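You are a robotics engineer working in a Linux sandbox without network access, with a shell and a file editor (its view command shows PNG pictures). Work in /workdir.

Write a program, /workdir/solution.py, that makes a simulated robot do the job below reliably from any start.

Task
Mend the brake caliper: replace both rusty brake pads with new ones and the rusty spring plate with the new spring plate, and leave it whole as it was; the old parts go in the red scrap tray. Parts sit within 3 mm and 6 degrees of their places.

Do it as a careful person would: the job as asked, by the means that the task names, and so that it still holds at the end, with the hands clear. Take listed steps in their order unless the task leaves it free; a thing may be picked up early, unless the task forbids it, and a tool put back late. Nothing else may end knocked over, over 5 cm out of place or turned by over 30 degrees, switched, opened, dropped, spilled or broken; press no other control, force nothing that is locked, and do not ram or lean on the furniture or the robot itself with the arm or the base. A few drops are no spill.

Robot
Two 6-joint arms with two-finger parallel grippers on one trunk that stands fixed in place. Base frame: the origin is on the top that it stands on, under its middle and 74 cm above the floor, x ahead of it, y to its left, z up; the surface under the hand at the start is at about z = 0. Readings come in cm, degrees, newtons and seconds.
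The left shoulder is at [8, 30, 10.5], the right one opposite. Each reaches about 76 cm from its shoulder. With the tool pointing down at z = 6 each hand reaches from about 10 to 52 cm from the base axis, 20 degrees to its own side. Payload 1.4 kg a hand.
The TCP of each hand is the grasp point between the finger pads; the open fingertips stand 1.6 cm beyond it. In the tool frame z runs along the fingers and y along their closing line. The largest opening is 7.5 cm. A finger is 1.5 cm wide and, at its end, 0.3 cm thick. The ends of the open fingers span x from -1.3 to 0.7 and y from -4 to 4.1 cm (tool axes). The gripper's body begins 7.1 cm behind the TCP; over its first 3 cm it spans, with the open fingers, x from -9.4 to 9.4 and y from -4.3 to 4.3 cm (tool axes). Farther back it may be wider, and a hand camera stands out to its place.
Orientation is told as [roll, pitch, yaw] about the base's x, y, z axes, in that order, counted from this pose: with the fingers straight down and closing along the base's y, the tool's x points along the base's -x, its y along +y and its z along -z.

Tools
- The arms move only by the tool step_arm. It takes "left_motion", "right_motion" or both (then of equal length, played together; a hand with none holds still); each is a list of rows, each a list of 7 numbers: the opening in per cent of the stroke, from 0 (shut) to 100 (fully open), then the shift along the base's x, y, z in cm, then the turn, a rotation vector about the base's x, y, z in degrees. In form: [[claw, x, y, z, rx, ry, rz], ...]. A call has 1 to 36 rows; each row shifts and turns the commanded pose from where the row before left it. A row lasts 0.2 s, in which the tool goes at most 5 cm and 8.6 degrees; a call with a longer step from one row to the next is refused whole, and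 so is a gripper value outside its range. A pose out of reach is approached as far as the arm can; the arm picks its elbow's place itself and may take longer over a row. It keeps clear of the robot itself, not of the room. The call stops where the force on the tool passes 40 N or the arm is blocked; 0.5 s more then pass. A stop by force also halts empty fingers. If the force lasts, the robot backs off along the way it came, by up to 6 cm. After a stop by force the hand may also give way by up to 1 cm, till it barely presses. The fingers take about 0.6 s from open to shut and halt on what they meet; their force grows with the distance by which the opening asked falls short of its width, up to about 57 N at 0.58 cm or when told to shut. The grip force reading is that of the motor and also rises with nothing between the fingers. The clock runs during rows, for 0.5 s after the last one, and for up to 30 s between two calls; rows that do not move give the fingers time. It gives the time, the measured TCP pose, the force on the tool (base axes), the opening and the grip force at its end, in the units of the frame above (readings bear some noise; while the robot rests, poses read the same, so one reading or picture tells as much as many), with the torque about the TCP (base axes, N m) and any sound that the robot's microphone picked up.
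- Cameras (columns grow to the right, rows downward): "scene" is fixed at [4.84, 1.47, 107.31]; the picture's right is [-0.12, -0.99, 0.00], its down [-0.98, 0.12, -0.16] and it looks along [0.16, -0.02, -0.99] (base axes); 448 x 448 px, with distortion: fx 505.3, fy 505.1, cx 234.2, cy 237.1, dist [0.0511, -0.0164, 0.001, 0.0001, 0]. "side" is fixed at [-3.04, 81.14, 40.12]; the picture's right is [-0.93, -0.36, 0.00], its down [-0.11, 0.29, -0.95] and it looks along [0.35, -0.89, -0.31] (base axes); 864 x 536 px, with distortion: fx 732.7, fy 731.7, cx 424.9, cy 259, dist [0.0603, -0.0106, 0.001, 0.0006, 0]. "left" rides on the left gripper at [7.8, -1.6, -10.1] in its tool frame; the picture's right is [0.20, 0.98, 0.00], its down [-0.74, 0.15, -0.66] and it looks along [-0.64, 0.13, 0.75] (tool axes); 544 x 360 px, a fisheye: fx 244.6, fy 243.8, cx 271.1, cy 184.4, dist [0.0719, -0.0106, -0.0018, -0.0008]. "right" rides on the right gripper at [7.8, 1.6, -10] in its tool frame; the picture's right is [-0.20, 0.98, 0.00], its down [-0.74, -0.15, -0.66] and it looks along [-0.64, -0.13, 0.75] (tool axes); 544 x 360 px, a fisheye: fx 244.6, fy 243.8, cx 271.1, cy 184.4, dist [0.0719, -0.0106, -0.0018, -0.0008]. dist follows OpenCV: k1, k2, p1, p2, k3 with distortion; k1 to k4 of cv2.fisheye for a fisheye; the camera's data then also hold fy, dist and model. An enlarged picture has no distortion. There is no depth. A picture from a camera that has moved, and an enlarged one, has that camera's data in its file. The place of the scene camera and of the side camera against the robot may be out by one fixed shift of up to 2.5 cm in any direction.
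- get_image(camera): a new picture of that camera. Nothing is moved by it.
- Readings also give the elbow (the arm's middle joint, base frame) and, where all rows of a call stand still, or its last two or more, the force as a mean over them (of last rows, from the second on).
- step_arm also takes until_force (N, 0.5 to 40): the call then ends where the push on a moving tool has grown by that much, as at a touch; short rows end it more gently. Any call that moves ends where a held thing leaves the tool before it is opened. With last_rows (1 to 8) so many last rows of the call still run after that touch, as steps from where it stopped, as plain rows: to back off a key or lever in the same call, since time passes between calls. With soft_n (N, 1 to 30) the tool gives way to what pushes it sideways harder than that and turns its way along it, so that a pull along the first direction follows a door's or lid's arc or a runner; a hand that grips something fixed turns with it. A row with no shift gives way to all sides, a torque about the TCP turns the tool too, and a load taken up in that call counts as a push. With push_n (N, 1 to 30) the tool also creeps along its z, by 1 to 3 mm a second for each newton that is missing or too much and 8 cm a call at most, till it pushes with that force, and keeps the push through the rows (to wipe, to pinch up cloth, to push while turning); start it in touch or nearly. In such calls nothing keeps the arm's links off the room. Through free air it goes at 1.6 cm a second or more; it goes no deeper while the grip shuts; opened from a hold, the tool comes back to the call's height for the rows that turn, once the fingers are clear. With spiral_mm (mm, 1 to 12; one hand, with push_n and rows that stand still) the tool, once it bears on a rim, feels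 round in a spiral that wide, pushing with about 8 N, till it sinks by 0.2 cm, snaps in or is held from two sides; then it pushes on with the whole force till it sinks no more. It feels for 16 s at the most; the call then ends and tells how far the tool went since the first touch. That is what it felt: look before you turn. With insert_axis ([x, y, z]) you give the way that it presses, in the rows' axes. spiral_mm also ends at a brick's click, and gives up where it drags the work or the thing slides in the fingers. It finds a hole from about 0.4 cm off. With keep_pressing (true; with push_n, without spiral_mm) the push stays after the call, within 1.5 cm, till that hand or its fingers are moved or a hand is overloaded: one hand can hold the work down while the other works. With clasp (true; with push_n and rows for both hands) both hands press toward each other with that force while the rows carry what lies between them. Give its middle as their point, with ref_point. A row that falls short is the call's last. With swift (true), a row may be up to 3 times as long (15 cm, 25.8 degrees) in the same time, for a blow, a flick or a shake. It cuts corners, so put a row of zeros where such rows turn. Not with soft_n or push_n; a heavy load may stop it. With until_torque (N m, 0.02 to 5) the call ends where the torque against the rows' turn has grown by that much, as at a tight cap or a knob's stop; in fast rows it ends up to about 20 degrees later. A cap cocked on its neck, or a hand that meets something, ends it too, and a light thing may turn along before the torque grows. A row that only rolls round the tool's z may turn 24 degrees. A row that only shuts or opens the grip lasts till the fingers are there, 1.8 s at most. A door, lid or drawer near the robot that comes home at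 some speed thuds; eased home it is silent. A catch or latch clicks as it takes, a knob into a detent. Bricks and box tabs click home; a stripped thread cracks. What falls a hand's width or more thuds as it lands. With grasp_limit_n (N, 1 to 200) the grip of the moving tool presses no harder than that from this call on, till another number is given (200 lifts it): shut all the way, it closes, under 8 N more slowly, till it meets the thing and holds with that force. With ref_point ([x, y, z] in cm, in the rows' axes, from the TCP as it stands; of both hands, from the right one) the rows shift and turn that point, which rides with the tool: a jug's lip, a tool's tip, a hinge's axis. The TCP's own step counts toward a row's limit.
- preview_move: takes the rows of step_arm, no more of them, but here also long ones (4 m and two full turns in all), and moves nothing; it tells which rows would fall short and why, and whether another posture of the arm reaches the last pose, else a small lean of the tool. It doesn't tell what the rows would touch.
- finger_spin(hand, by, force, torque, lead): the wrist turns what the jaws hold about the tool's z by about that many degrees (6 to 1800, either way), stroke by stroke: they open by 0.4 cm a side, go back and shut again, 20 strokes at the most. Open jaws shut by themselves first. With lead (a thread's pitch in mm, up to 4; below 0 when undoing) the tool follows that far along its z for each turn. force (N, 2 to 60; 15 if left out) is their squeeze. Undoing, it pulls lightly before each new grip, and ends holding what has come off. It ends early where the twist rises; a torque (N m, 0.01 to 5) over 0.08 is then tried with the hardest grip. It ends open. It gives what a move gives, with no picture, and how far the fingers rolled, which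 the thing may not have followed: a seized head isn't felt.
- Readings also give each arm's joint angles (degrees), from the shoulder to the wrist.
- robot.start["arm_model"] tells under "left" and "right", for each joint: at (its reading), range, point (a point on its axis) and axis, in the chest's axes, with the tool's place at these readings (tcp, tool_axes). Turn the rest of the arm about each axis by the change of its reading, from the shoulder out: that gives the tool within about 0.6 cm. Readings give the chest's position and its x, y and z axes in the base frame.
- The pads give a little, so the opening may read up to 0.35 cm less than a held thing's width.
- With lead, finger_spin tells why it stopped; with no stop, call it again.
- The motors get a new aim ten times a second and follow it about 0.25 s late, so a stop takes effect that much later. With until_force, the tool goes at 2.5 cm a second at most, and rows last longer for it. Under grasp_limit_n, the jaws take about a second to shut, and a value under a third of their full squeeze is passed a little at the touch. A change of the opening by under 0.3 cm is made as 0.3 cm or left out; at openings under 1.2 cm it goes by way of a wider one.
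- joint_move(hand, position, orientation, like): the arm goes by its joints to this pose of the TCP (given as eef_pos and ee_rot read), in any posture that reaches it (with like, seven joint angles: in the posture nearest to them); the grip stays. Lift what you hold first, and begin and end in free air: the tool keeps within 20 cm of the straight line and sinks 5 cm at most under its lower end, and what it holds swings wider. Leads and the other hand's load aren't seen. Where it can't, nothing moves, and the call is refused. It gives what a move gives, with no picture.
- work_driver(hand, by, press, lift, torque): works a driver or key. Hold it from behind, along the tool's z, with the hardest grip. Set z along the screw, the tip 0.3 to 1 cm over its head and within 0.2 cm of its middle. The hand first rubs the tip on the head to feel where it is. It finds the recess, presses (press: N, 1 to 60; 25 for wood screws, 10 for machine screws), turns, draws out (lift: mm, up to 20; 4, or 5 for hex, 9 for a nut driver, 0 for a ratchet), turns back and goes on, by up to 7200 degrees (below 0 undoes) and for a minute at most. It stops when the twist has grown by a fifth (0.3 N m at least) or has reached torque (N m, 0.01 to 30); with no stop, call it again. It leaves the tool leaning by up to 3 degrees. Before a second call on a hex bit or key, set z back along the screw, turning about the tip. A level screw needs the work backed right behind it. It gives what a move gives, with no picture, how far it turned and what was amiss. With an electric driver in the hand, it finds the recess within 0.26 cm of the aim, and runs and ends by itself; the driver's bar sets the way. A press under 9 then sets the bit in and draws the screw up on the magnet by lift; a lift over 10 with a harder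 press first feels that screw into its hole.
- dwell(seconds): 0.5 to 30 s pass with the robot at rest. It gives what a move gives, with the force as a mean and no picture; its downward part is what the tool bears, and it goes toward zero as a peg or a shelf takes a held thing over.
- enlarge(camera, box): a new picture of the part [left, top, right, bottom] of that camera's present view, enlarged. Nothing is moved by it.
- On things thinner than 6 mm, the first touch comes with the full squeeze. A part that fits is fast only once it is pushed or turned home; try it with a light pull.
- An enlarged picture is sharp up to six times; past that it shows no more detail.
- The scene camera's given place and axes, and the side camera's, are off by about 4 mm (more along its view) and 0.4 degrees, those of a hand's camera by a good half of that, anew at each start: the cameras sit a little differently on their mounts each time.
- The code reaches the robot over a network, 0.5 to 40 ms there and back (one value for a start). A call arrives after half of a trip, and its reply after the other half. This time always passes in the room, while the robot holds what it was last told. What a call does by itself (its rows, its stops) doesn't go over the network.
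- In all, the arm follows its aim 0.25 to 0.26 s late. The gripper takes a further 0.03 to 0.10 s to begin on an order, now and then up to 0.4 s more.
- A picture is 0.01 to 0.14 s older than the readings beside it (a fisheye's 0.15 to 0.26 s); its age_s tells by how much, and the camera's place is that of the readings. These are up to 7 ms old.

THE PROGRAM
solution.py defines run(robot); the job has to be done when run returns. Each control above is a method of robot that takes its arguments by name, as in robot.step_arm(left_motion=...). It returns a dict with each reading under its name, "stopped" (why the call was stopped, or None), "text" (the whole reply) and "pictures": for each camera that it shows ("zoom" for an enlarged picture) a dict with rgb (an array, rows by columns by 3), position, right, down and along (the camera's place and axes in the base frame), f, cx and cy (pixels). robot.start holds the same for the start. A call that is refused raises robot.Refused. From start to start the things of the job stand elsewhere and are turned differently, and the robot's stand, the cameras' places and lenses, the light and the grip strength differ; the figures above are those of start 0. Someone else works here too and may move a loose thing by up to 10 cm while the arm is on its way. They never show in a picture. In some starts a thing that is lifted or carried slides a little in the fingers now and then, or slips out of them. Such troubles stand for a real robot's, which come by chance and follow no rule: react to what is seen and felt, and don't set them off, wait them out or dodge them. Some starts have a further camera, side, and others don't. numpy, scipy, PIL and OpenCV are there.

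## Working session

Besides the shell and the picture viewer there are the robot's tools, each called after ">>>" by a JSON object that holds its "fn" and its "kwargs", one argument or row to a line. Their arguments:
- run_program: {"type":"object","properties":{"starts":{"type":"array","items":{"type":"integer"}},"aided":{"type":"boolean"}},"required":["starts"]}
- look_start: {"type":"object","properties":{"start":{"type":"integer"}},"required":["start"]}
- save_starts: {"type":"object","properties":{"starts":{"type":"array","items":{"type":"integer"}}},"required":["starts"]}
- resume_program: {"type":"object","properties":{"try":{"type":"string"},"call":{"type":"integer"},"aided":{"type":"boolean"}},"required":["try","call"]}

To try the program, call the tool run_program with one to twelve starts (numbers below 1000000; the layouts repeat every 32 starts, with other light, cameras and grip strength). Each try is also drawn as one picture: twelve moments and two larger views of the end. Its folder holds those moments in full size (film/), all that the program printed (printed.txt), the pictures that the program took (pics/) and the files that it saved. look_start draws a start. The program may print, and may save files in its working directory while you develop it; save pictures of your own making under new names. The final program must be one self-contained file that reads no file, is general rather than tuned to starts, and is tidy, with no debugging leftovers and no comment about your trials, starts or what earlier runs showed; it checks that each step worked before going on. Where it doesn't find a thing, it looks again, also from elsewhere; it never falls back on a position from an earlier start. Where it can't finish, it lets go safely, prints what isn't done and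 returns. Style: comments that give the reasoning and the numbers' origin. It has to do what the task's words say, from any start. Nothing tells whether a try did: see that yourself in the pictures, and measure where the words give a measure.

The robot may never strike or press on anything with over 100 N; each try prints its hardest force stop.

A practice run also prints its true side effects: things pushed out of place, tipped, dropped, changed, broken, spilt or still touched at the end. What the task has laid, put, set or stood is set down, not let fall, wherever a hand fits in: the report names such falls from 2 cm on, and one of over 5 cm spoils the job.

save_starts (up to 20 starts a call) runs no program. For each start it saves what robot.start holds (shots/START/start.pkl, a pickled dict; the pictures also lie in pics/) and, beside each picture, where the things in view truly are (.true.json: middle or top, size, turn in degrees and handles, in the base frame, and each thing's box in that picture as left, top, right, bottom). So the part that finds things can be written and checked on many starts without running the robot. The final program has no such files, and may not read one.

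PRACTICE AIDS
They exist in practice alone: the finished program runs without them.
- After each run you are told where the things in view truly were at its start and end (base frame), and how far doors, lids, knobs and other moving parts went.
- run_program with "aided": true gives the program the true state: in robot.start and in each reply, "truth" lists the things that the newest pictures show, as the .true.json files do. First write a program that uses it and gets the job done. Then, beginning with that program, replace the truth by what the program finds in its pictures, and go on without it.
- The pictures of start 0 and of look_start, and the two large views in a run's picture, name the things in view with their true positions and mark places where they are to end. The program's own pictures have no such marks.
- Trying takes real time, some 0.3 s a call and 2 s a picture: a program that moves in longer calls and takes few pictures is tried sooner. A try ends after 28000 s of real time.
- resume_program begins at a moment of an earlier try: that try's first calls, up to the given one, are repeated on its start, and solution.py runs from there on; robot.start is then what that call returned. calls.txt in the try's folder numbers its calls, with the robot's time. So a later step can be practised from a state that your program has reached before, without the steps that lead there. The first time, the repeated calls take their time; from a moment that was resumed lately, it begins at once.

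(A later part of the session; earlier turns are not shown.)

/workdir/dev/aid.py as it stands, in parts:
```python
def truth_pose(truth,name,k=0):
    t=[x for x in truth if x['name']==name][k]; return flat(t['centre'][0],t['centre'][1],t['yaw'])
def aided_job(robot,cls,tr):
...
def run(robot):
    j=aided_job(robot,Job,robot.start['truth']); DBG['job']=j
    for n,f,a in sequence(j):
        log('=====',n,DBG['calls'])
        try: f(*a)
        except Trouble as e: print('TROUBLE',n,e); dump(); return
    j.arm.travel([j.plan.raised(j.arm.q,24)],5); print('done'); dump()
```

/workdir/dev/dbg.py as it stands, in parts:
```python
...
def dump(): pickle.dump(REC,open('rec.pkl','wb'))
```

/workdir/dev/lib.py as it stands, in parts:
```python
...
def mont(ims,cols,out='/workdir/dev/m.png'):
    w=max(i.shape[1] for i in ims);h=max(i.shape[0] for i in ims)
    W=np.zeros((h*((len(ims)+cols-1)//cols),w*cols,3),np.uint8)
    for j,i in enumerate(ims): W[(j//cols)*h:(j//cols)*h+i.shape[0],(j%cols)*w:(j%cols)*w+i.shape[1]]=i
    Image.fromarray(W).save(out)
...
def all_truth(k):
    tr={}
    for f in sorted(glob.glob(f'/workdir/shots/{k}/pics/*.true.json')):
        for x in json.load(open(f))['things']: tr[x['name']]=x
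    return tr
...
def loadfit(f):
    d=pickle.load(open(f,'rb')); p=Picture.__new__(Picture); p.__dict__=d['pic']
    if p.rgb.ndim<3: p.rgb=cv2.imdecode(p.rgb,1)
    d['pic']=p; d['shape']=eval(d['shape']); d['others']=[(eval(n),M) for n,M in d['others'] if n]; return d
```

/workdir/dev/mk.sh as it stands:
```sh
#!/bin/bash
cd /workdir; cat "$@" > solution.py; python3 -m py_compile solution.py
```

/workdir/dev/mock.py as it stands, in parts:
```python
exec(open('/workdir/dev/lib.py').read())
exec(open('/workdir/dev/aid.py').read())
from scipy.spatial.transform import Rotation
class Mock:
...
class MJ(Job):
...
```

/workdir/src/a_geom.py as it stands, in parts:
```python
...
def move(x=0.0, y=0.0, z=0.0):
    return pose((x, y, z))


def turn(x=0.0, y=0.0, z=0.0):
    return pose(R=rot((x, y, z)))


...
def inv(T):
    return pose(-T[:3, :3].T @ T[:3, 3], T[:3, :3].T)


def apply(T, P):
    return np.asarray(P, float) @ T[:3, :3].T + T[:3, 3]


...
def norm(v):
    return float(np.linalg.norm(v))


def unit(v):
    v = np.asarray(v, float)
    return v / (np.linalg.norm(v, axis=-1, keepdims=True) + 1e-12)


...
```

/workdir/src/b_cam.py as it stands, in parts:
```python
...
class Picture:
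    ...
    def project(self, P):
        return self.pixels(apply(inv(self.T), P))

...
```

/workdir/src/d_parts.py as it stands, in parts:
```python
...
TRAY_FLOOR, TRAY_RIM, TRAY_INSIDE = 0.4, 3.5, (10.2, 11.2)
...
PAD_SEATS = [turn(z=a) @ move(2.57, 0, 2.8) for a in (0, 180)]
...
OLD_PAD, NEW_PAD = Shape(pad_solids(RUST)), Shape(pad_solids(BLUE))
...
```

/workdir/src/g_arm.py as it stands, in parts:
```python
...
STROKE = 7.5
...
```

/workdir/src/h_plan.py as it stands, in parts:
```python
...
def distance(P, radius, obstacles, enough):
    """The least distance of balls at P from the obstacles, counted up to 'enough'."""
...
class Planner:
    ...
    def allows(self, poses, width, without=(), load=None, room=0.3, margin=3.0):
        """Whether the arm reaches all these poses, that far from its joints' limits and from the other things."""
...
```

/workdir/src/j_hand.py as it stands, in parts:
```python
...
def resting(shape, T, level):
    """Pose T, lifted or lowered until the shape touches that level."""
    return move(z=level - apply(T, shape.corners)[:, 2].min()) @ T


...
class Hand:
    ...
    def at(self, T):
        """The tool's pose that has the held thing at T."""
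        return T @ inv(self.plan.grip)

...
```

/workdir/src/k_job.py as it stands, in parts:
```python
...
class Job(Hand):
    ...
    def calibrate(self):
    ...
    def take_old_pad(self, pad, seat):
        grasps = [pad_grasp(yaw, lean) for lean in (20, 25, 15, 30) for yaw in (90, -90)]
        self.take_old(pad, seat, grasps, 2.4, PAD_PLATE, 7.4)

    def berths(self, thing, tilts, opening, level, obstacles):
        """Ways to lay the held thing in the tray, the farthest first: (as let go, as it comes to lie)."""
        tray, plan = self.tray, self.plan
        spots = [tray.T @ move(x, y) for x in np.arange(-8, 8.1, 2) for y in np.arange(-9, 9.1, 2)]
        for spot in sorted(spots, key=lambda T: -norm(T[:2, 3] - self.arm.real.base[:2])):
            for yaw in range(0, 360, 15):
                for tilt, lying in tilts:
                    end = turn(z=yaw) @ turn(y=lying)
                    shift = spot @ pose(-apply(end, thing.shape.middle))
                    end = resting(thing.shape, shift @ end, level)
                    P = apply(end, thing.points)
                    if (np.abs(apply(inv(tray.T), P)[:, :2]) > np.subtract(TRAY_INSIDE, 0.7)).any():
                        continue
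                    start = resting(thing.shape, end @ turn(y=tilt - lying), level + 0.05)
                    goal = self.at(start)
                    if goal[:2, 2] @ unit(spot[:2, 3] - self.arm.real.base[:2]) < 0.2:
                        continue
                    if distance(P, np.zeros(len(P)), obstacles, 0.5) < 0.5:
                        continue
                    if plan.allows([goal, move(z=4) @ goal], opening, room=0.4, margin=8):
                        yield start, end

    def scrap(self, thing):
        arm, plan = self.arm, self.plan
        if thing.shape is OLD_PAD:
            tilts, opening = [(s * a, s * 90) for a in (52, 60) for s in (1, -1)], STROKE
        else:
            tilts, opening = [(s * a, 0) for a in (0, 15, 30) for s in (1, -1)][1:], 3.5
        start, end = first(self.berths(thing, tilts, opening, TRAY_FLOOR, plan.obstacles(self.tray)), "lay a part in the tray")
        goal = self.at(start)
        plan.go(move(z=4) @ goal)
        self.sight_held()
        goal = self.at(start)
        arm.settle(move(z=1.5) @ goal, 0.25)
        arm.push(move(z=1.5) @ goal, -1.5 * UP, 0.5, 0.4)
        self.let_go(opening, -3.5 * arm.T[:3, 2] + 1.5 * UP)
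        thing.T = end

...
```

View /workdir/dev/m.png

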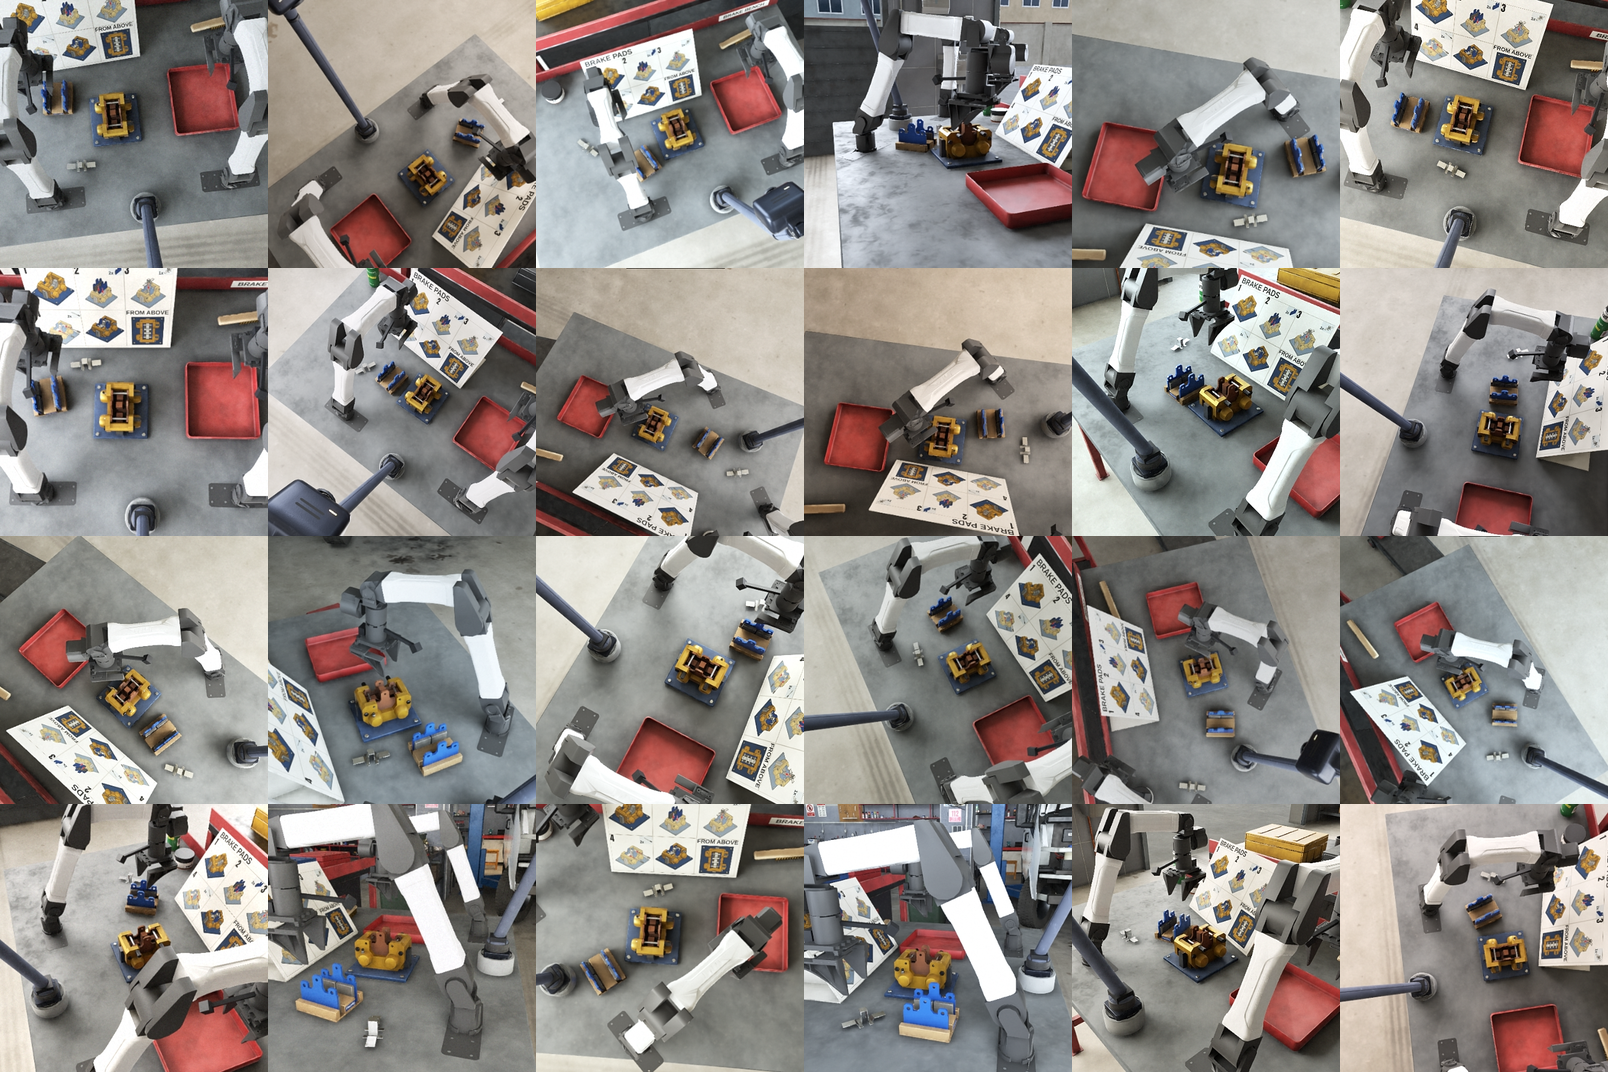

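```bash
cd /workdir && python3 - <<'E'
s=open('src/k_job.py').read()
a=s.index('    def berths('); b=s.index('    def scrap(')
s=s[:a]+'''    def berths(self, thing, tilts, opening, level, obstacles):
        """Ways to lay the held thing in the tray: (as let go, as it comes to lie).

        Far places, square with the walls, come first: they leave the most room for the next part.
        """
        tray, base, options = self.tray, self.arm.real.base, []
        for yaw, (tilt, lying) in itertools.product(range(0, 360, 15), tilts):
            turned_to = turn(z=yaw) @ turn(y=lying)
            P, inside = apply(turned_to, thing.shape.corners)[:, :2], np.subtract(TRAY_INSIDE, 0.7)
            for x, y in itertools.product(*np.linspace(-inside - P.min(0), inside - P.max(0), 8).T):
                end = resting(thing.shape, tray.T @ move(x, y) @ turned_to, level)
                far = norm((apply(end, thing.shape.middle) - base)[:2])
                options.append((0.2 * abs((yaw + 45) % 90 - 45) + 0.1 * abs(tilt) - far, len(options), end, tilt - lying))
        for _, _, end, tip in sorted(options):
            start = resting(thing.shape, end @ turn(y=tip), level + 0.05)
            goal, P = self.at(start), apply(end, thing.points)
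            if (goal[:2, 2] @ unit(goal[:2, 3] - base[:2]) > 0.2 and distance(P, np.zeros(len(P)), obstacles, 0.5) >= 0.5
                    and self.plan.allows([goal, move(z=4) @ goal], opening, room=0.4, margin=8)):
                yield start, end

'''+s[b:]
open('src/k_job.py','w').write(s)
s=open('dev/aid.py').read()
s=s.replace('''        try: f(*a)
        except Trouble as e: print('TROUBLE',n,e); dump(); return
''','''        try: f(*a)
        except Trouble as e:
            print('TROUBLE',n,e)
            if 'not where' in str(e) and n=='nspr':
                t=robot.get_image(camera='scene')['truth']+robot.get_image(camera=j.arm.side)['truth']; j.spr.T=truth_pose(t,'new spring plate')
                try: f(*a); continue
                except Trouble as e: print('TROUBLE',n,e)
            dump(); return
''')
open('dev/aid.py','w').write(s)
E
python3 dev/mock.py 5 9 3 12 1 14 20 2>&1 | tail -20
```

```text
5 4s 232 950 ['[ 8. -6.]', '[5. 6.]', '[-3. -1.]']
9 4s 234 894 ['[ 8. -1.]', '[1. 6.]', '[ 0. -5.]']
3 3s 207 825 ['[ 8. -1.]', '[1. 6.]', '[ 0. -5.]', 'npad:there is no room to reach the new pad @take_new_pad:187,take_new:173', 'fitpad:a pose is out of reach @fit_pad:195,go:144']
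12 4s 233 876 ['[ 8. -1.]', '[1. 6.]', '[ 0. -5.]']
1 4s 234 936 ['[ 8. -6.]', '[5. 6.]', '[-3. -1.]']
14 4s 232 887 ['[ 8. -6.]', '[5. 6.]', '[-3. -1.]']
20 5s 225 802 ['[5. 9.]', '[5. 1.]', 'scrap:there is no room to lay a part in the tray @scrap:157,first:33']
```

```bash
cd /workdir && cat > dev/t3.py <<'E'
import sys
sys.argv=sys.argv[:1]+sys.argv[1:]
src=open('/workdir/dev/mock.py').read().split("if __name__")[0]; exec(src)
for k in map(int,sys.argv[1:]):
    r=Mock(k); tr=all_truth(k); j=aided_job(r,MJ,list(tr.values()))
    j.calibrate(); j.take_old_pad(j.old[0],PAD_SEATS[0]); t0=time.time()
    print(k,'tray',j.tray.T[:2,3],'base in tray',apply(inv(j.tray.T),j.arm.real.base))
    for tilts in ([(52,90),(-52,-90)],[(60,90),(-60,-90)],[(44,90),(-44,-90)]):
        B=list(j.berths(j.old[0],tilts,STROKE,TRAY_FLOOR,[]))
        M=np.array([[*apply(inv(j.tray.T)@e,OLD_PAD.middle)[:2],np.degrees(np.arctan2(*(inv(j.tray.T)@e)[[1,0],2]))] for s,e in B]).reshape(-1,3)
        print(tilts[0],len(B),'%.1fs'%(time.time()-t0))
        for a in np.unique(np.round(M[:,2])):
            m=M[np.round(M[:,2])==a]; print('   tab dir',a,len(m),m[:,:2].min(0),m[:,:2].max(0))
E
python3 dev/t3.py 20 5 9 8
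```

```text
20 tray [ 56.25 -27.9 ] base in tray [-34.03 -37.02   6.43]
(52, 90) 487 2.8s
   tab dir -180.0 40 [-0.73 -5.5 ] [5.1 5.5]
   tab dir -165.0 40 [-1.2 -5.4] [3.96 4.53]
   tab dir -150.0 54 [-2.9 -4.1] [3.19 3.97]
   tab dir -135.0 55 [-3.74 -1.68] [2.85 3.85]
   tab dir -120.0 64 [-4.44 -1.83] [2.97 4.19]
   tab dir -105.0 35 [-3.26 -1.34] [3.53 4.96]
   tab dir -90.0 40 [-4.5  -0.87] [4.5 6.1]
   tab dir -75.0 32 [-3.53  0.23] [4.4  4.96]
   tab dir -60.0 24 [-2.97 -0.32] [2.33 4.19]
   tab dir -45.0 24 [-2.85 -1.68] [1.54 3.85]
   tab dir 135.0 15 [-1.54 -3.85] [ 2.85 -1.09]
   tab dir 150.0 32 [-0.47 -3.97] [3.19 5.44]
   tab dir 165.0 32 [ 0.09 -4.53] [3.96 5.4 ]
(60, 90) 70 5.6s
   tab dir -180.0 24 [ 2.19 -5.5 ] [5.1 5.5]
   tab dir -165.0 6 [ 3.96 -2.56] [3.96 4.53]
   tab dir -150.0 4 [ 3.19 -0.06] [3.19 3.97]
   tab dir -135.0 3 [2.85 1.09] [2.85 3.85]
   tab dir -120.0 9 [0.85 1.18] [2.97 4.19]
   tab dir 135.0 4 [ 1.76 -3.85] [ 2.85 -2.47]
   tab dir 150.0 8 [ 1.97 -3.97] [3.19 0.06]
   tab dir 165.0 12 [ 2.67 -4.53] [3.96 2.56]
(44, 90) 844 8.4s
   tab dir -180.0 64 [-5.1 -5.5] [5.1 5.5]
   tab dir -165.0 64 [-5.07 -5.4 ] [3.96 4.53]
   tab dir -150.0 78 [-5.34 -5.44] [3.19 3.97]
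   tab dir -135.0 120 [-4.83 -5.83] [2.85 3.85]
   tab dir -120.0 106 [-4.44 -6.34] [2.97 4.19]
   tab dir -105.0 56 [-4.4  -4.49] [3.53 4.96]
   tab dir -90.0 56 [-4.5  -4.36] [4.5 6.1]
   tab dir -75.0 56 [-3.53 -4.49] [4.4  4.96]
   tab dir -60.0 56 [-2.97 -4.84] [4.44 4.19]
   tab dir -45.0 38 [-2.85 -4.45] [2.64 3.85]
   tab dir 135.0 24 [-4.83 -3.85] [ 2.85 -1.09]
   tab dir 150.0 62 [-5.34 -3.97] [3.19 5.44]
   tab dir 165.0 64 [-5.07 -4.53] [3.96 5.4 ]
5 tray [ 35.  -24.5] base in tray [-54.49 -29.     6.4 ]
(52, 90) 369 3.7s
   tab dir -165.0 72 [-1.2 -5.4] [3.96 4.53]
   tab dir -150.0 63 [-2.9 -4.1] [3.19 3.97]
   tab dir -135.0 47 [-3.74 -1.68] [2.85 3.85]
   tab dir -120.0 25 [-1.27 -1.83] [2.97 4.19]
   tab dir -105.0 35 [-3.26 -1.34] [3.53 4.96]
   tab dir -90.0 27 [-4.5  -0.87] [1.93 6.1 ]
   tab dir -75.0 1 [-3.53  0.23] [-3.53  0.23]
   tab dir 135.0 5 [-1.54 -3.85] [ 0.66 -2.47]
   tab dir 150.0 22 [-0.47 -3.97] [3.19 4.1 ]
   tab dir 165.0 32 [ 0.09 -4.53] [3.96 5.4 ]
   tab dir 180.0 40 [-0.73 -5.5 ] [5.1 5.5]
(60, 90) 60 7.1s
   tab dir -165.0 6 [ 3.96 -2.56] [3.96 4.53]
   tab dir -150.0 4 [ 3.19 -0.06] [3.19 3.97]
   tab dir -135.0 3 [2.85 1.09] [2.85 3.85]
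   tab dir 135.0 3 [ 1.76 -3.85] [ 2.85 -2.47]
   tab dir 150.0 8 [ 1.97 -3.97] [3.19 0.06]
   tab dir 165.0 12 [ 2.67 -4.53] [3.96 2.56]
   tab dir 180.0 24 [ 2.19 -5.5 ] [5.1 5.5]
(44, 90) 619 11.2s
   tab dir -165.0 112 [-5.07 -5.4 ] [3.96 4.53]
   tab dir -150.0 112 [-5.34 -5.44] [3.19 3.97]
   tab dir -135.0 81 [-4.83 -5.83] [2.85 3.85]
   tab dir -120.0 64 [-4.44 -6.34] [2.97 4.19]
   tab dir -105.0 52 [-4.4  -4.49] [3.53 4.96]
   tab dir -90.0 27 [-4.5  -4.36] [0.64 6.1 ]
   tab dir 135.0 8 [-4.83 -3.85] [-1.54 -1.09]
   tab dir 150.0 42 [-5.34 -3.97] [3.19 5.44]
   tab dir 165.0 58 [-5.07 -4.53] [3.96 5.4 ]
   tab dir 180.0 63 [-5.1 -5.5] [5.1 5.5]
9 tray [ 63.25 -42.1 ] base in tray [-49.03 -31.92   6.41]
(52, 90) 404 3.2s
   tab dir -180.0 40 [-0.73 -5.5 ] [5.1 5.5]
   tab dir -165.0 59 [-1.2 -5.4] [3.96 4.53]
   tab dir -150.0 63 [-2.9 -4.1] [3.19 3.97]
   tab dir -135.0 55 [-3.74 -1.68] [2.85 3.85]
   tab dir -120.0 25 [-1.27 -1.83] [2.97 4.19]
   tab dir -105.0 35 [-3.26 -1.34] [3.53 4.96]
   tab dir -90.0 40 [-4.5  -0.87] [4.5 6.1]
   tab dir -75.0 18 [-3.53  0.23] [1.   4.96]
   tab dir 135.0 9 [-1.54 -3.85] [ 2.85 -1.09]
   tab dir 150.0 28 [-0.47 -3.97] [3.19 5.44]
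   tab dir 165.0 32 [ 0.09 -4.53] [3.96 5.4 ]
(60, 90) 61 6.2s
   tab dir -180.0 24 [ 2.19 -5.5 ] [5.1 5.5]
   tab dir -165.0 6 [ 3.96 -2.56] [3.96 4.53]
   tab dir -150.0 4 [ 3.19 -0.06] [3.19 3.97]
   tab dir -135.0 3 [2.85 1.09] [2.85 3.85]
   tab dir 135.0 4 [ 1.76 -3.85] [ 2.85 -2.47]
   tab dir 150.0 8 [ 1.97 -3.97] [3.19 0.06]
   tab dir 165.0 12 [ 2.67 -4.53] [3.96 2.56]
(44, 90) 694 9.7s
   tab dir -180.0 64 [-5.1 -5.5] [5.1 5.5]
   tab dir -165.0 82 [-5.07 -5.4 ] [3.96 4.53]
   tab dir -150.0 112 [-5.34 -5.44] [3.19 3.97]
   tab dir -135.0 111 [-4.83 -5.83] [2.85 3.85]
   tab dir -120.0 64 [-4.44 -6.34] [2.97 4.19]
   tab dir -105.0 56 [-4.4  -4.49] [3.53 4.96]
   tab dir -90.0 50 [-4.5  -4.36] [4.5 6.1]
   tab dir -75.0 25 [-3.53 -4.49] [1.   4.96]
   tab dir 135.0 15 [-4.83 -3.85] [0.66 0.3 ]
   tab dir 150.0 52 [-5.34 -3.97] [3.19 5.44]
   tab dir 165.0 63 [-5.07 -4.53] [3.96 5.4 ]
8 tray [ 63.25 -42.1 ] base in tray [-49.02 -31.93   6.42]
(52, 90) 404 3.2s
   tab dir -180.0 40 [-0.73 -5.5 ] [5.1 5.5]
   tab dir -165.0 59 [-1.2 -5.4] [3.96 4.53]
   tab dir -150.0 63 [-2.9 -4.1] [3.19 3.97]
   tab dir -135.0 55 [-3.74 -1.68] [2.85 3.85]
   tab dir -120.0 25 [-1.27 -1.83] [2.97 4.19]
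   tab dir -105.0 35 [-3.26 -1.34] [3.53 4.96]
   tab dir -90.0 40 [-4.5  -0.87] [4.5 6.1]
   tab dir -75.0 18 [-3.53  0.23] [1.   4.96]
   tab dir 135.0 9 [-1.54 -3.85] [ 2.85 -1.09]
   tab dir 150.0 28 [-0.47 -3.97] [3.19 5.44]
   tab dir 165.0 32 [ 0.09 -4.53] [3.96 5.4 ]
(60, 90) 61 6.2s
   tab dir -180.0 24 [ 2.19 -5.5 ] [5.1 5.5]
   tab dir -165.0 6 [ 3.96 -2.56] [3.96 4.53]
   tab dir -150.0 4 [ 3.19 -0.06] [3.19 3.97]
   tab dir -135.0 3 [2.85 1.09] [2.85 3.85]
   tab dir 135.0 4 [ 1.76 -3.85] [ 2.85 -2.47]
   tab dir 150.0 8 [ 1.97 -3.97] [3.19 0.06]
   tab dir 165.0 12 [ 2.67 -4.53] [3.96 2.56]
(44, 90) 694 9.8s
   tab dir -180.0 64 [-5.1 -5.5] [5.1 5.5]
   tab dir -165.0 82 [-5.07 -5.4 ] [3.96 4.53]
   tab dir -150.0 112 [-5.34 -5.44] [3.19 3.97]
   tab dir -135.0 111 [-4.83 -5.83] [2.85 3.85]
   tab dir -120.0 64 [-4.44 -6.34] [2.97 4.19]
   tab dir -105.0 56 [-4.4  -4.49] [3.53 4.96]
   tab dir -90.0 50 [-4.5  -4.36] [4.5 6.1]
   tab dir -75.0 25 [-3.53 -4.49] [1.   4.96]
   tab dir 135.0 15 [-4.83 -3.85] [0.66 0.3 ]
   tab dir 150.0 52 [-5.34 -3.97] [3.19 5.44]
   tab dir 165.0 63 [-5.07 -4.53] [3.96 5.4 ]
```

```bash
cd /workdir && python3 - <<'E'
s=open('src/k_job.py').read()
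s=s.replace("""        Far places, square with the walls, come first: they leave the most room for the next part.
""","""        The pads go to the far wall, where the tipped hand clears the rim, and the spring plate to the near one.
""")
s=s.replace("far = norm((apply(end, thing.shape.middle) - base)[:2])","far = norm((apply(end, thing.shape.middle) - base)[:2]) * (1 if lying else -1)")
s=s.replace("options.append((0.2 * abs((yaw + 45) % 90 - 45) + 0.1 * abs(tilt) - far, len(options), end, tilt - lying))","options.append((0.2 * abs((yaw + 45) % 90 - 45) + abs(tilt - lying) - far, len(options), end, tilt - lying))")
s=s.replace("for a in (52, 60) for s in (1, -1)], STROKE","for a in (52, 44) for s in (1, -1)], STROKE")
open('src/k_job.py','w').write(s)
E
python3 dev/mock.py 5 9 20 12 8 2>&1 | tail -20; dev/mk.sh src/*.py dev/dbg.py dev/aid.py
```

```text
5 4s 232 941 ['[-8. -6.]', '[5. 6.]', '[ 5. -6.]']
9 3s 233 845 ['[-8. -6.]', '[5. 6.]', '[ 5. -6.]']
20 4s 232 882 ['[-5. -9.]', '[4. 6.]', '[ 1. -3.]']
12 3s 232 825 ['[-8. -6.]', '[5. 6.]', '[ 5. -6.]']
8 4s 232 840 ['[-8. -6.]', '[5. 6.]', '[ 5. -6.]']
```

>>> {"fn": "run_program", "kwargs": {
  "starts": [5,9],
  "aided": true
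}}

```text
start 5: the program ran to its end; ended at 293 s after 246 calls; force stops 0; side effects: bp pad1 is still touched; picture: runs/021_start5/film.png
truly, at the start (base frame, cm): new blue brake pad middle [30.9, 22.7, 4.8], turned -92.0 degrees; new blue brake pad middle [31.0, 28.3, 4.8], turned 88.0 degrees; new spring plate middle [15.8, 7.2, 1.7], turned -12.0 degrees; pad pin middle [27.7, 6.1, 8.4], turned -90.0 degrees; pad pin middle [35.3, 6.1, 8.4], turned -90.0 degrees; rusty brake pad middle [31.5, 5.2, 7.2], turned -90.0 degrees; rusty brake pad middle [31.5, 8.8, 7.2], turned 90.0 degrees; rusty spring plate middle [31.5, 7.0, 8.9], turned -90.0 degrees; red scrap tray inside top [35.0, -24.5, 0.4], turned -90.0 degrees; red scrap tray middle [35.0, -24.5, 1.8], turned -90.0 degrees; pad holder middle [31.0, 25.5, 1.2], turned -92.0 degrees; caliper brush middle [62.9, -35.5, 1.9], turned -81.0 degrees; leaflet middle [59.7, 9.5, 13.3], turned -93.0 degrees; caliper cleaner aerosol middle [67.0, 62.0, 10.0], turned -82.0 degrees
truly, at the end (base frame, cm): new blue brake pad middle [31.5, 5.1, 7.2], turned -90.0 degrees; new blue brake pad middle [31.6, 8.9, 7.7], turned 90.0 degrees; new spring plate middle [15.8, 7.2, 1.7], turned -12.0 degrees; pad pin middle [35.6, 38.6, 0.5], turned -64.0 degrees; pad pin middle [25.8, 42.2, 0.5], turned -48.0 degrees; rusty brake pad middle [40.5, -29.6, 1.2], turned -90.0 degrees; rusty brake pad middle [29.8, -29.9, 1.2], turned 90.0 degrees; rusty spring plate middle [29.5, -16.7, 2.1], turned -87.0 degrees; red scrap tray inside top [35.0, -24.5, 0.4], turned -90.0 degrees; pad holder middle [31.0, 25.5, 1.2], turned -92.0 degrees; leaflet middle [59.7, 9.5, 13.3], turned -93.0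 degrees; red scrap tray middle [35.0, -24.5, 1.8], turned -90.0 degrees
TROUBLE fitpad a new pad caught on the disc

start 9: the program ran to its end; ended at 234 s after 206 calls; force stops 0; side effects: bp pad0 is still touched; picture: runs/021_start9/film.png
truly, at the start (base frame, cm): new blue brake pad middle [22.1, -17.2, 4.8], turned -35.0 degrees; new blue brake pad middle [17.5, -14.0, 4.8], turned 145.0 degrees; new spring plate middle [15.4, 0.5, 1.7], turned 142.0 degrees; pad pin middle [36.5, -25.6, 8.4], turned -45.0 degrees; pad pin middle [41.8, -20.2, 8.4], turned -45.0 degrees; rusty brake pad middle [39.8, -23.6, 7.2], turned -45.0 degrees; rusty brake pad middle [37.2, -21.0, 7.2], turned 135.0 degrees; rusty spring plate middle [38.5, -22.3, 8.9], turned -45.0 degrees; red scrap tray inside top [63.3, -42.1, 0.4], turned -45.0 degrees; pad paste tub middle [33.2, 31.8, 2.8], turned -57.0 degrees; caliper cleaner aerosol middle [24.7, 41.7, 10.0], turned -37.0 degrees; leaflet middle [50.2, -4.6, 13.3], turned -47.0 degrees; pad holder middle [19.8, -15.6, 1.2], turned -35.0 degrees; red scrap tray middle [63.3, -42.1, 1.8], turned -45.0 degrees; sleeve case middle [74.6, 46.5, 16.8], turned 140.0 degrees; sleeve case lid middle [73.6, 45.4, 22.3], turned to -0.0 degrees (shut 0.0, open 105.0)
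truly, at the end (base frame, cm): new blue brake pad middle [39.9, -23.6, 7.7], turned -45.0 degrees; new blue brake pad middle [17.5, -14.0, 4.8], turned 145.0 degrees; new spring plate middle [15.4, 0.5, 1.7], turned 142.0 degrees; pad pin middle [27.3, -37.0, 0.5], turned 71.0 degrees; pad pin middle [23.2, -44.9, 0.5], turned -127.0 degrees; rusty brake pad middle [70.8, -41.7, 1.2], turned -45.0 degrees; rusty brake pad middle [63.4, -49.8, 1.2], turned 135.0 degrees; rusty spring plate middle [53.8, -40.7, 2.1], turned -45.0 degrees; red scrap tray inside top [63.3, -42.1, 0.4], turned -45.0 degrees; caliper cleaner aerosol middle [24.7, 41.7, 10.0], turned -37.0 degrees; leaflet middle [50.2, -4.6, 13.3], turned -47.0 degrees; pad holder middle [19.8, -15.6, 1.2], turned -35.0 degrees; red scrap tray middle [63.3, -42.1, 1.8], turned -45.0 degrees; pad paste tub middle [33.2, 31.8, 2.8], turned -57.0 degrees
truly, parts that move: sleeve case lid turns from 0 (shut) to 105 (open) degrees: -0 at the start, -0 to -0 on the way, -0 at the end
TROUBLE fitpad a new pad caught on the disc
```

```bash
cd /workdir && tail -n 22 runs/021_start5/log.txt | cut -c1-150; echo; tail -n 22 runs/021_start9/log.txt | cut -c1-150; grep -n -A14 '= scrap' runs/021_start5/log.txt | cut -c1-150 | grep -E 'push|f0|let_go'
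```

```text
    take_new  push   H [-22.06  -0.17   2.42] e [-0.06  0.15  0.05] [ 0.2 -0.1  0.2] f [ 1.  1. -7.] w 0.46 
    take_new  push   H [-21.99  -0.16   3.38] e [0.   0.17 0.01] [ 0.2 -0.1  0.1] f [-1.  0. -7.] w 0.46 
===== fitpad 0
    go        travel H [-1.89 -0.12 10.11] e [ 0.07 -0.12 -0.09] [-0.  -0.  -0.1] f [5. 5. 2.] w 0.46 
  f039_CALIPER 0.58 686 [ 0.01 -0.03 -0.01 -0.15 -0.09  0.03] sd [0.01 0.03 0.02 0.15 0.09 0.09]
  f040_NEW_PAD 0.56 663 [-0.01 -0.06  0.02 -0.52 -0.01  0.01] sd [0.01 0.04 0.06 0.32 0.14 0.12]
    settle    glide  H [-1.95 -0.01  9.83] e [-0.   -0.02  0.04] [ 0.1 -0.2  0.1] f [ 0. -0. -1.] w 0.46 
    fit_pad   push   H [-1.86 -0.08  9.45] e [ 0.07 -0.05  0.15] [-0.2 -0.2 -0.2] f [1. 1. 1.] w 0.46 
    fit_pad   push   H [-2.   -0.03  8.78] e [-0.   -0.01 -0.02] [-0.1  0.2 -0.2] f [5. 6. 1.] w 0.46 
    fit_pad   push   H [-1.97 -0.04  8.36] e [ 0.01 -0.03  0.06] [-0.1  0.1 -0.2] f [4. 5. 0.] w 0.46 
    fit_pad   push   H [-1.99 -0.13  7.71] e [-0.   -0.12 -0.09] [-0.1  0.2 -0.2] f [ 5.  6. -0.] w 0.46 
    fit_pad   push   H [-2.01 -0.1   7.24] e [-0.02 -0.09 -0.06] [-0.   0.1 -0.1] f [5. 5. 0.] w 0.46 
    fit_pad   push   H [-2.43 -0.05  7.3 ] e [-0.03 -0.07  0.  ] [ 0.1 -0.   0.1] f [ 5.  5. -1.] w 0.46 
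    fit_pad   push   H [-2.65  0.    7.32] e [ 0.12 -0.    0.03] [ 0.  -0.3 -0.1] f [ 5.  2. -1.] w 0.46 
    fit_pad   push   H [-2.61  0.12  6.79] e [0.13 0.13 0.07] [-0.1 -0.6 -0.1] f [4. 5. 1.] w 0.46 
    fit_pad   push   H [-2.61  0.1   6.19] e [0.12 0.07 0.04] [ 0.2 -0.6 -0.1] f [4. 5. 1.] w 0.46 
    fit_pad   push   H [-2.65  0.14  5.58] e [0.09 0.13 0.  ] [ 0.1 -0.6 -0. ] f [2. 2. 0.] w 0.46 
    fit_pad   push   H [-2.68  0.16  5.06] e [0.07 0.15 0.06] [ 0.1 -0.5 -0.1] f [2. 2. 0.] w 0.46 
    fit_pad   push   H [-2.72  0.19  4.54] e [0.03 0.17 0.11] [ 0.1 -0.5  0. ] f [4. 3. 0.] w 0.46 
    fit_pad   push   H [-2.64  0.12  4.02] e [0.11 0.1  0.17] [ 0.1 -0.5 -0.2] f [1. 1. 0.] w 0.46 
    fit_pad   push   H [-2.67  0.15  3.4 ] e [0.08 0.14 0.12] [ 0.1 -0.5 -0.1] f [1. 1. 0.] w 0.46 
    fit_pad   push   H [-2.71  0.19  3.17] e [0.04 0.14 0.47] [ 0.4 -0.6  0.1] f [ 3.  2. 12.] w 0.46 

    take_new  push   H [-14.62  -7.68   2.36] e [-0.12  0.19  0.02] [ 0.3 -0.1  0.5] f [ 1. -0. -7.] w 0.48 
    take_new  push   H [-14.54  -7.67   3.38] e [-0.03  0.18  0.04] [ 0.4 -0.1  0.2] f [-2. -3. -7.] w 0.48 
===== fitpad 0
    go        travel H [ 2.06  0.07 10.21] e [0.07 0.06 0.  ] [ 0.  -0.2  0.3] f [6. 6. 1.] w 0.48 
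  f036_CALIPER 0.50 761 [-0.1   0.06 -0.   -0.1   0.01  0.24] sd [0.01 0.03 0.02 0.15 0.09 0.08]
  f037_NEW_PAD 0.43 668 [ 0.05  0.11  0.05  0.78 -0.08  0.06] sd [0.02 0.04 0.06 0.4  0.15 0.13]
    settle    glide  H [1.99 0.03 9.78] e [-0.01  0.05 -0.02] [-0.2 -0.2  0.1] f [4. 3. 1.] w 0.48 
    fit_pad   push   H [ 1.95 -0.08  9.32] e [-0.03 -0.05  0.02] [-0.2 -0.1 -0.1] f [4. 6. 1.] w 0.48 
    fit_pad   push   H [ 1.98 -0.06  8.79] e [ 0.01 -0.04 -0.01] [-0.1  0.1 -0.3] f [4. 6. 1.] w 0.48 
    fit_pad   push   H [1.97 0.07 8.29] e [-0.    0.09 -0.01] [-0.1 -0.   0.2] f [6. 6. 1.] w 0.48 
    fit_pad   push   H [1.96 0.03 7.76] e [-0.    0.06 -0.03] [-0.2  0.   0.1] f [5. 6. 1.] w 0.48 
    fit_pad   push   H [2.01 0.01 7.26] e [ 0.05  0.04 -0.04] [-0.2  0.   0.1] f [4. 6. 0.] w 0.48 
    fit_pad   push   H [ 2.33 -0.04  7.3 ] e [-0.07 -0.04 -0.  ] [ 0. -0. -0.] f [-5. -4. -6.] w 0.48 
    fit_pad   push   H [ 2.76 -0.06  7.27] e [-0.07 -0.07 -0.04] [ 0.  -0.1 -0.1] f [-5. -5. -6.] w 0.48 
    fit_pad   push   H [ 2.76 -0.04  6.64] e [-0.05 -0.03 -0.08] [-0.1  0.1 -0.1] f [ 1.  3. -0.] w 0.48 
    fit_pad   push   H [ 2.75 -0.03  6.16] e [-0.04 -0.02  0.01] [-0.1  0.2 -0. ] f [3. 5. 1.] w 0.48 
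    fit_pad   push   H [ 2.72 -0.06  5.49] e [-0.08 -0.07 -0.08] [ 0.   0.1 -0.1] f [ 5.  7. -1.] w 0.48 
    fit_pad   push   H [ 2.66 -0.03  5.01] e [-0.13 -0.02  0.01] [-0.   0.2  0. ] f [ 1.  1. -1.] w 0.48 
    fit_pad   push   H [ 2.72 -0.05  4.43] e [-0.07 -0.05  0.01] [ 0.   0.2 -0. ] f [-1.  1.  0.] w 0.48 
    fit_pad   push   H [ 2.69 -0.04  3.78] e [-0.1  -0.04 -0.07] [ 0.   0.2 -0.1] f [3. 3. 0.] w 0.48 
    fit_pad   push   H [ 2.72 -0.07  3.35] e [-0.09 -0.08  0.08] [ 0.1  0.  -0.1] f [2. 3. 4.] w 0.48 
    fit_pad   push   H [2.65 0.01 3.21] e [-0.15 -0.06  0.51] [0.5 0.1 0. ] f [-0. -1. 13.] w 0.48 
113-  f030_OLD_SPRING 0.52 755 [ 0.04  0.   -0.09  0.07  0.6   0.07] sd [0.03 0.01 0.03 0.14 0.41 0.15]
118-    scrap     push   H [24.01 -2.04  2.24] e [0.06 0.06 0.28] [ 0.2 -0.1 -0. ] f [-2. -3.  2.] w 1.54 
119-    scrap     push   H [24.03 -2.05  1.69] e [0.08 0.04 0.24] [ 0.2 -0.1 -0. ] f [-0.  0.  2.] w 1.54 
120-    scrap     push   H [24.08 -2.07  1.4 ] e [0.12 0.01 0.45] [ 0.3 -0.2 -0.1] f [-1. -1.  2.] w 1.54 
121-    let_go    glide  T [20.99 -1.8   9.18] e [0.16 0.2  0.09] [ 0.1 -0.1  0.1] f [ 1. -1. -3.] w 3.54 
124-  f031_CALIPER 0.55 688 [-0.    0.03  0.03  0.16  0.06  0.05] sd [0.01 0.02 0.02 0.13 0.1  0.09]
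140-  f032_OLD_PAD 0.57 504 [ 0.01  0.15 -0.11  0.98 -0.06 -0.06] sd [0.02 0.04 0.06 0.31 0.14 0.13]
143-    scrap     push   H [40.9   8.95  2.53] e [-0.08 -0.04 -0.08] [-0.1  0.2  0.1] f [ 2. -0.  0.] w 0.46 
144-    scrap     push   H [41.02  8.91  2.2 ] e [ 0.04 -0.08  0.09] [-0.1  0.2 -0. ] f [-2. -1.  1.] w 0.46 
145-    scrap     push   H [40.95  8.96  1.65] e [-0.02 -0.03  0.05] [-0.1  0.2  0. ] f [-0.  0.  0.] w 0.46 
146-    let_go    glide  T [32.49  7.82 10.81] e [ 0.28  0.2  -0.01] [-0.1 -0.7 -0.3] f [10.  7.  0.] w 7.51 
149-  f033_CALIPER 0.52 834 [-0.05  0.02  0.01 -0.03  0.05 -0.  ] sd [0.01 0.03 0.02 0.13 0.08 0.08]
151-    close_on  push   T [-2.41 -0.6  12.12] e [-0.09 -0.07 -0.11] [-0.1  0.2  0.1] f [4. 4. 3.] w 2.44 
152-    close_on  push   T [-2.41 -0.52 11.01] e [-0.09  0.03  0.1 ] [ 0.1 -0.1  0.2] f [-1.  1.  2.] w 2.44 
165-  f034_OLD_PAD 0.62 672 [ 0.01 -0.11 -0.03 -0.73 -0.11 -0.07] sd [0.01 0.03 0.06 0.31 0.13 0.11]
168-    scrap     push   H [40.9  -2.09  1.31] e [-0.07 -0.1  -0.1 ] [-0.   0.4  0.1] f [-1.  1.  1.] w 0.46 
169-    scrap     push   H [40.9  -2.12  0.82] e [-0.08 -0.14 -0.11] [0.1 0.2 0.1] f [ 1. -0.  0.] w 0.46 
170-    scrap     push   H [40.93 -2.11  0.43] e [-0.06 -0.14 -0.01] [0.1 0.1 0.1] f [ 1. -1.  1.] w 0.46 
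171-    let_go    glide  T [33.12 -3.57 10.46] e [0.38 0.03 0.09] [ 0.6 -1.  -0.1] f [ 8.  4. -1.] w 7.51 
174-  f035_NEW_PAD 0.60 577 [ 0.07  0.04 -0.08  0.27  0.16 -0.36] sd [0.02 0.04 0.05 0.23 0.16 0.14]
```

```bash
cd /workdir && python3 - <<'E'
exec(open('dev/lib.py').read())
ims=[]
for f in ['runs/021_start5/f033_CALIPER.pkl','runs/021_start9/f033_CALIPER.pkl','runs/021_start5/f036_CALIPER.pkl','runs/021_start9/f036_CALIPER.pkl']:
    d=loadfit(f); im=(255*(d['pic'].rgb/255.)**0.6).astype(np.uint8); ims.append(cv2.resize(im,None,fx=1.4,fy=1.4))
mont(ims,2)
E
```

```text
(no output)
```

View /workdir/dev/m.png

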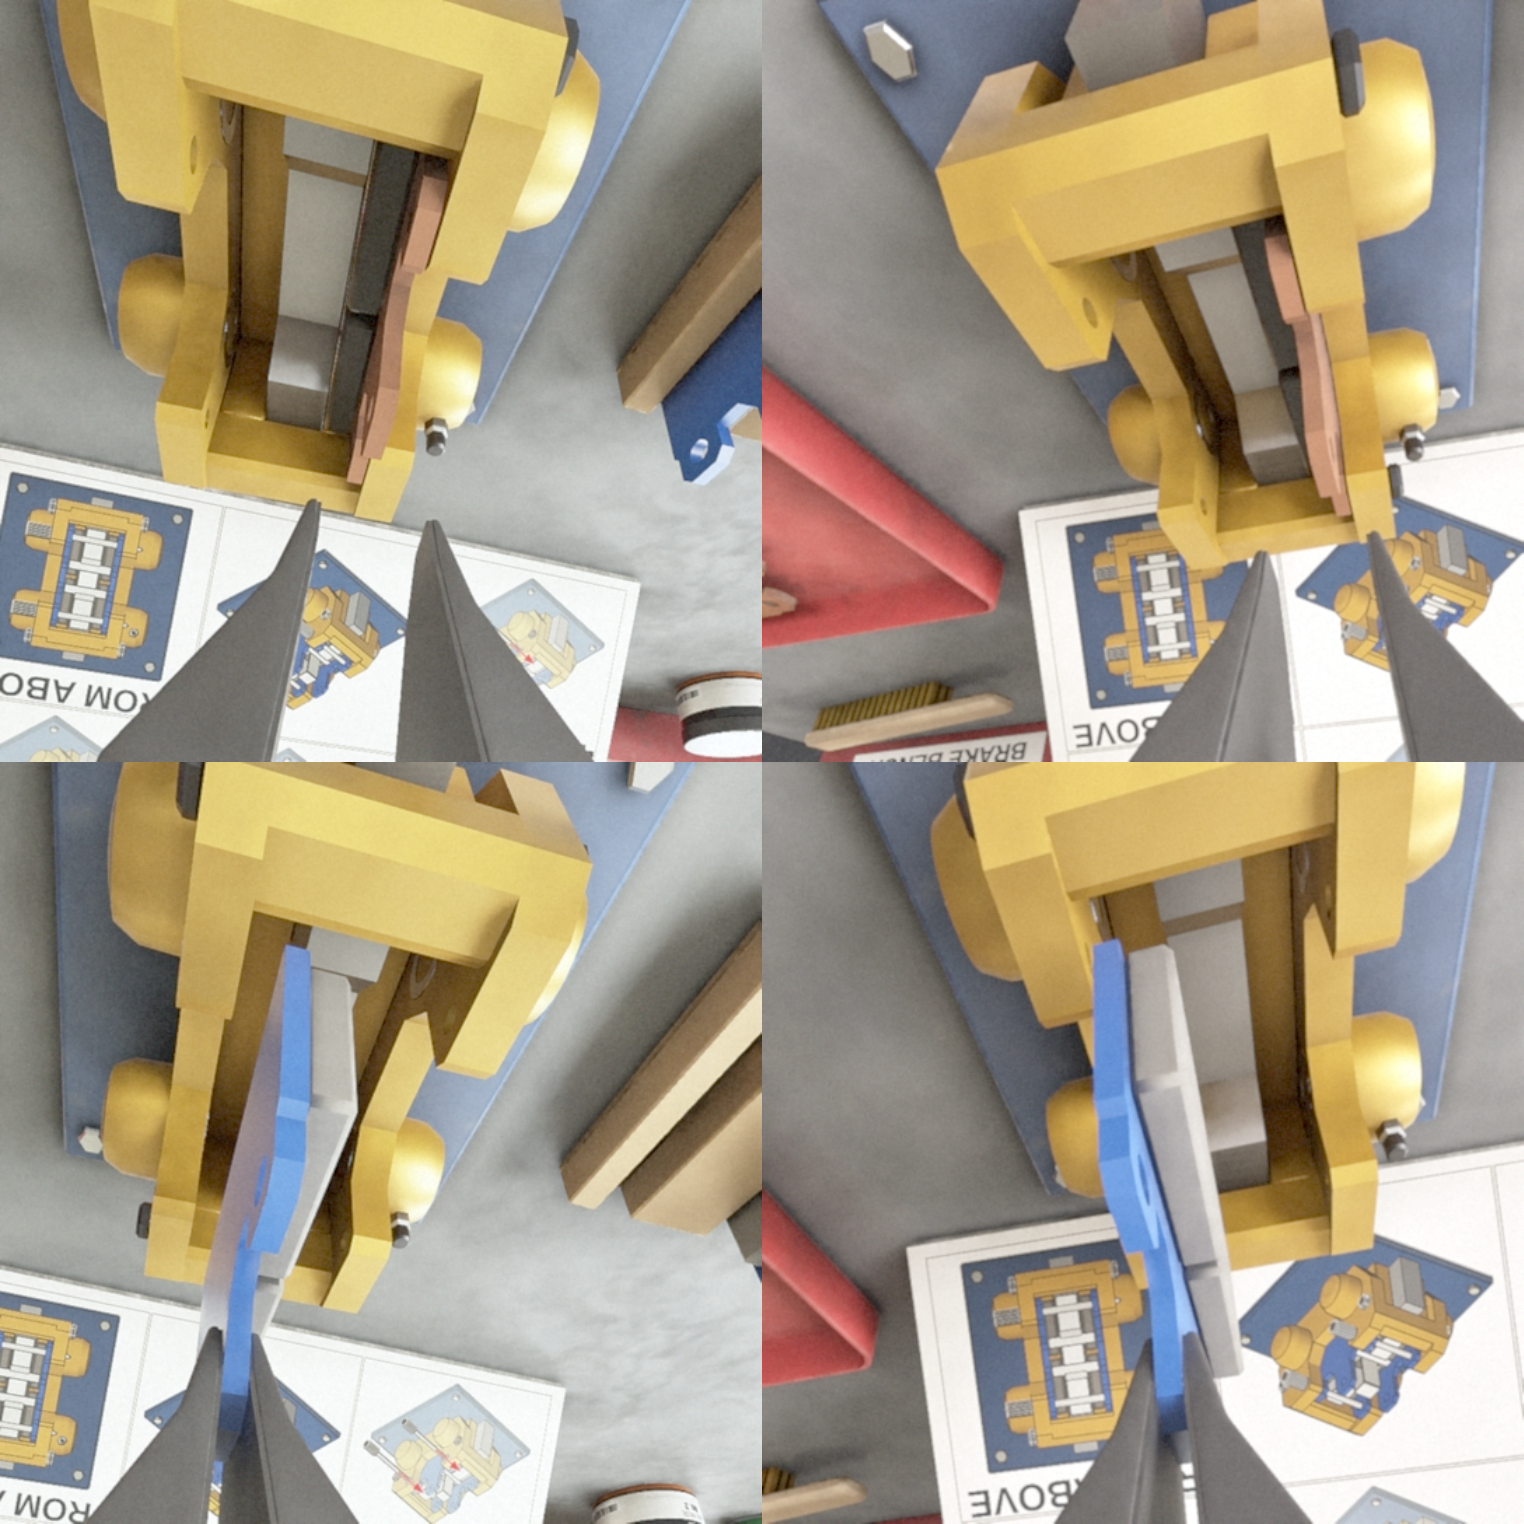

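```bash
cd /workdir && python3 - <<'E'
exec(open('dev/lib.py').read())
ims=[]
for f,b in [('runs/021_start5/f033_CALIPER.pkl',(130,60,290,330)),('runs/021_start9/f033_CALIPER.pkl',(230,140,390,410))]:
    d=loadfit(f); p=d['pic']; im=np.clip(255*(p.rgb/200.)**0.6,0,255).astype(np.uint8); s=4
    big=cv2.resize(im,None,fx=s,fy=s,interpolation=cv2.INTER_CUBIC)
    for x,z,c in [(2.63,2.8,(0,255,0)),(2.63,3.3,(255,0,0)),(2.63,4.8,(0,0,255)),(1,6.0,(0,255,255))]:
        P=np.c_[np.full(12,x),np.linspace(-5.08,5.08,12),np.full(12,z)]
        for u in p.project(apply(d['T'],P)): cv2.circle(big,tuple(int(v) for v in (u+.5)*s),1,c,-1)
    ims.append(big[b[1]*s:b[3]*s,b[0]*s:b[2]*s])
mont(ims,2)
E
```

```text
(no output)
```

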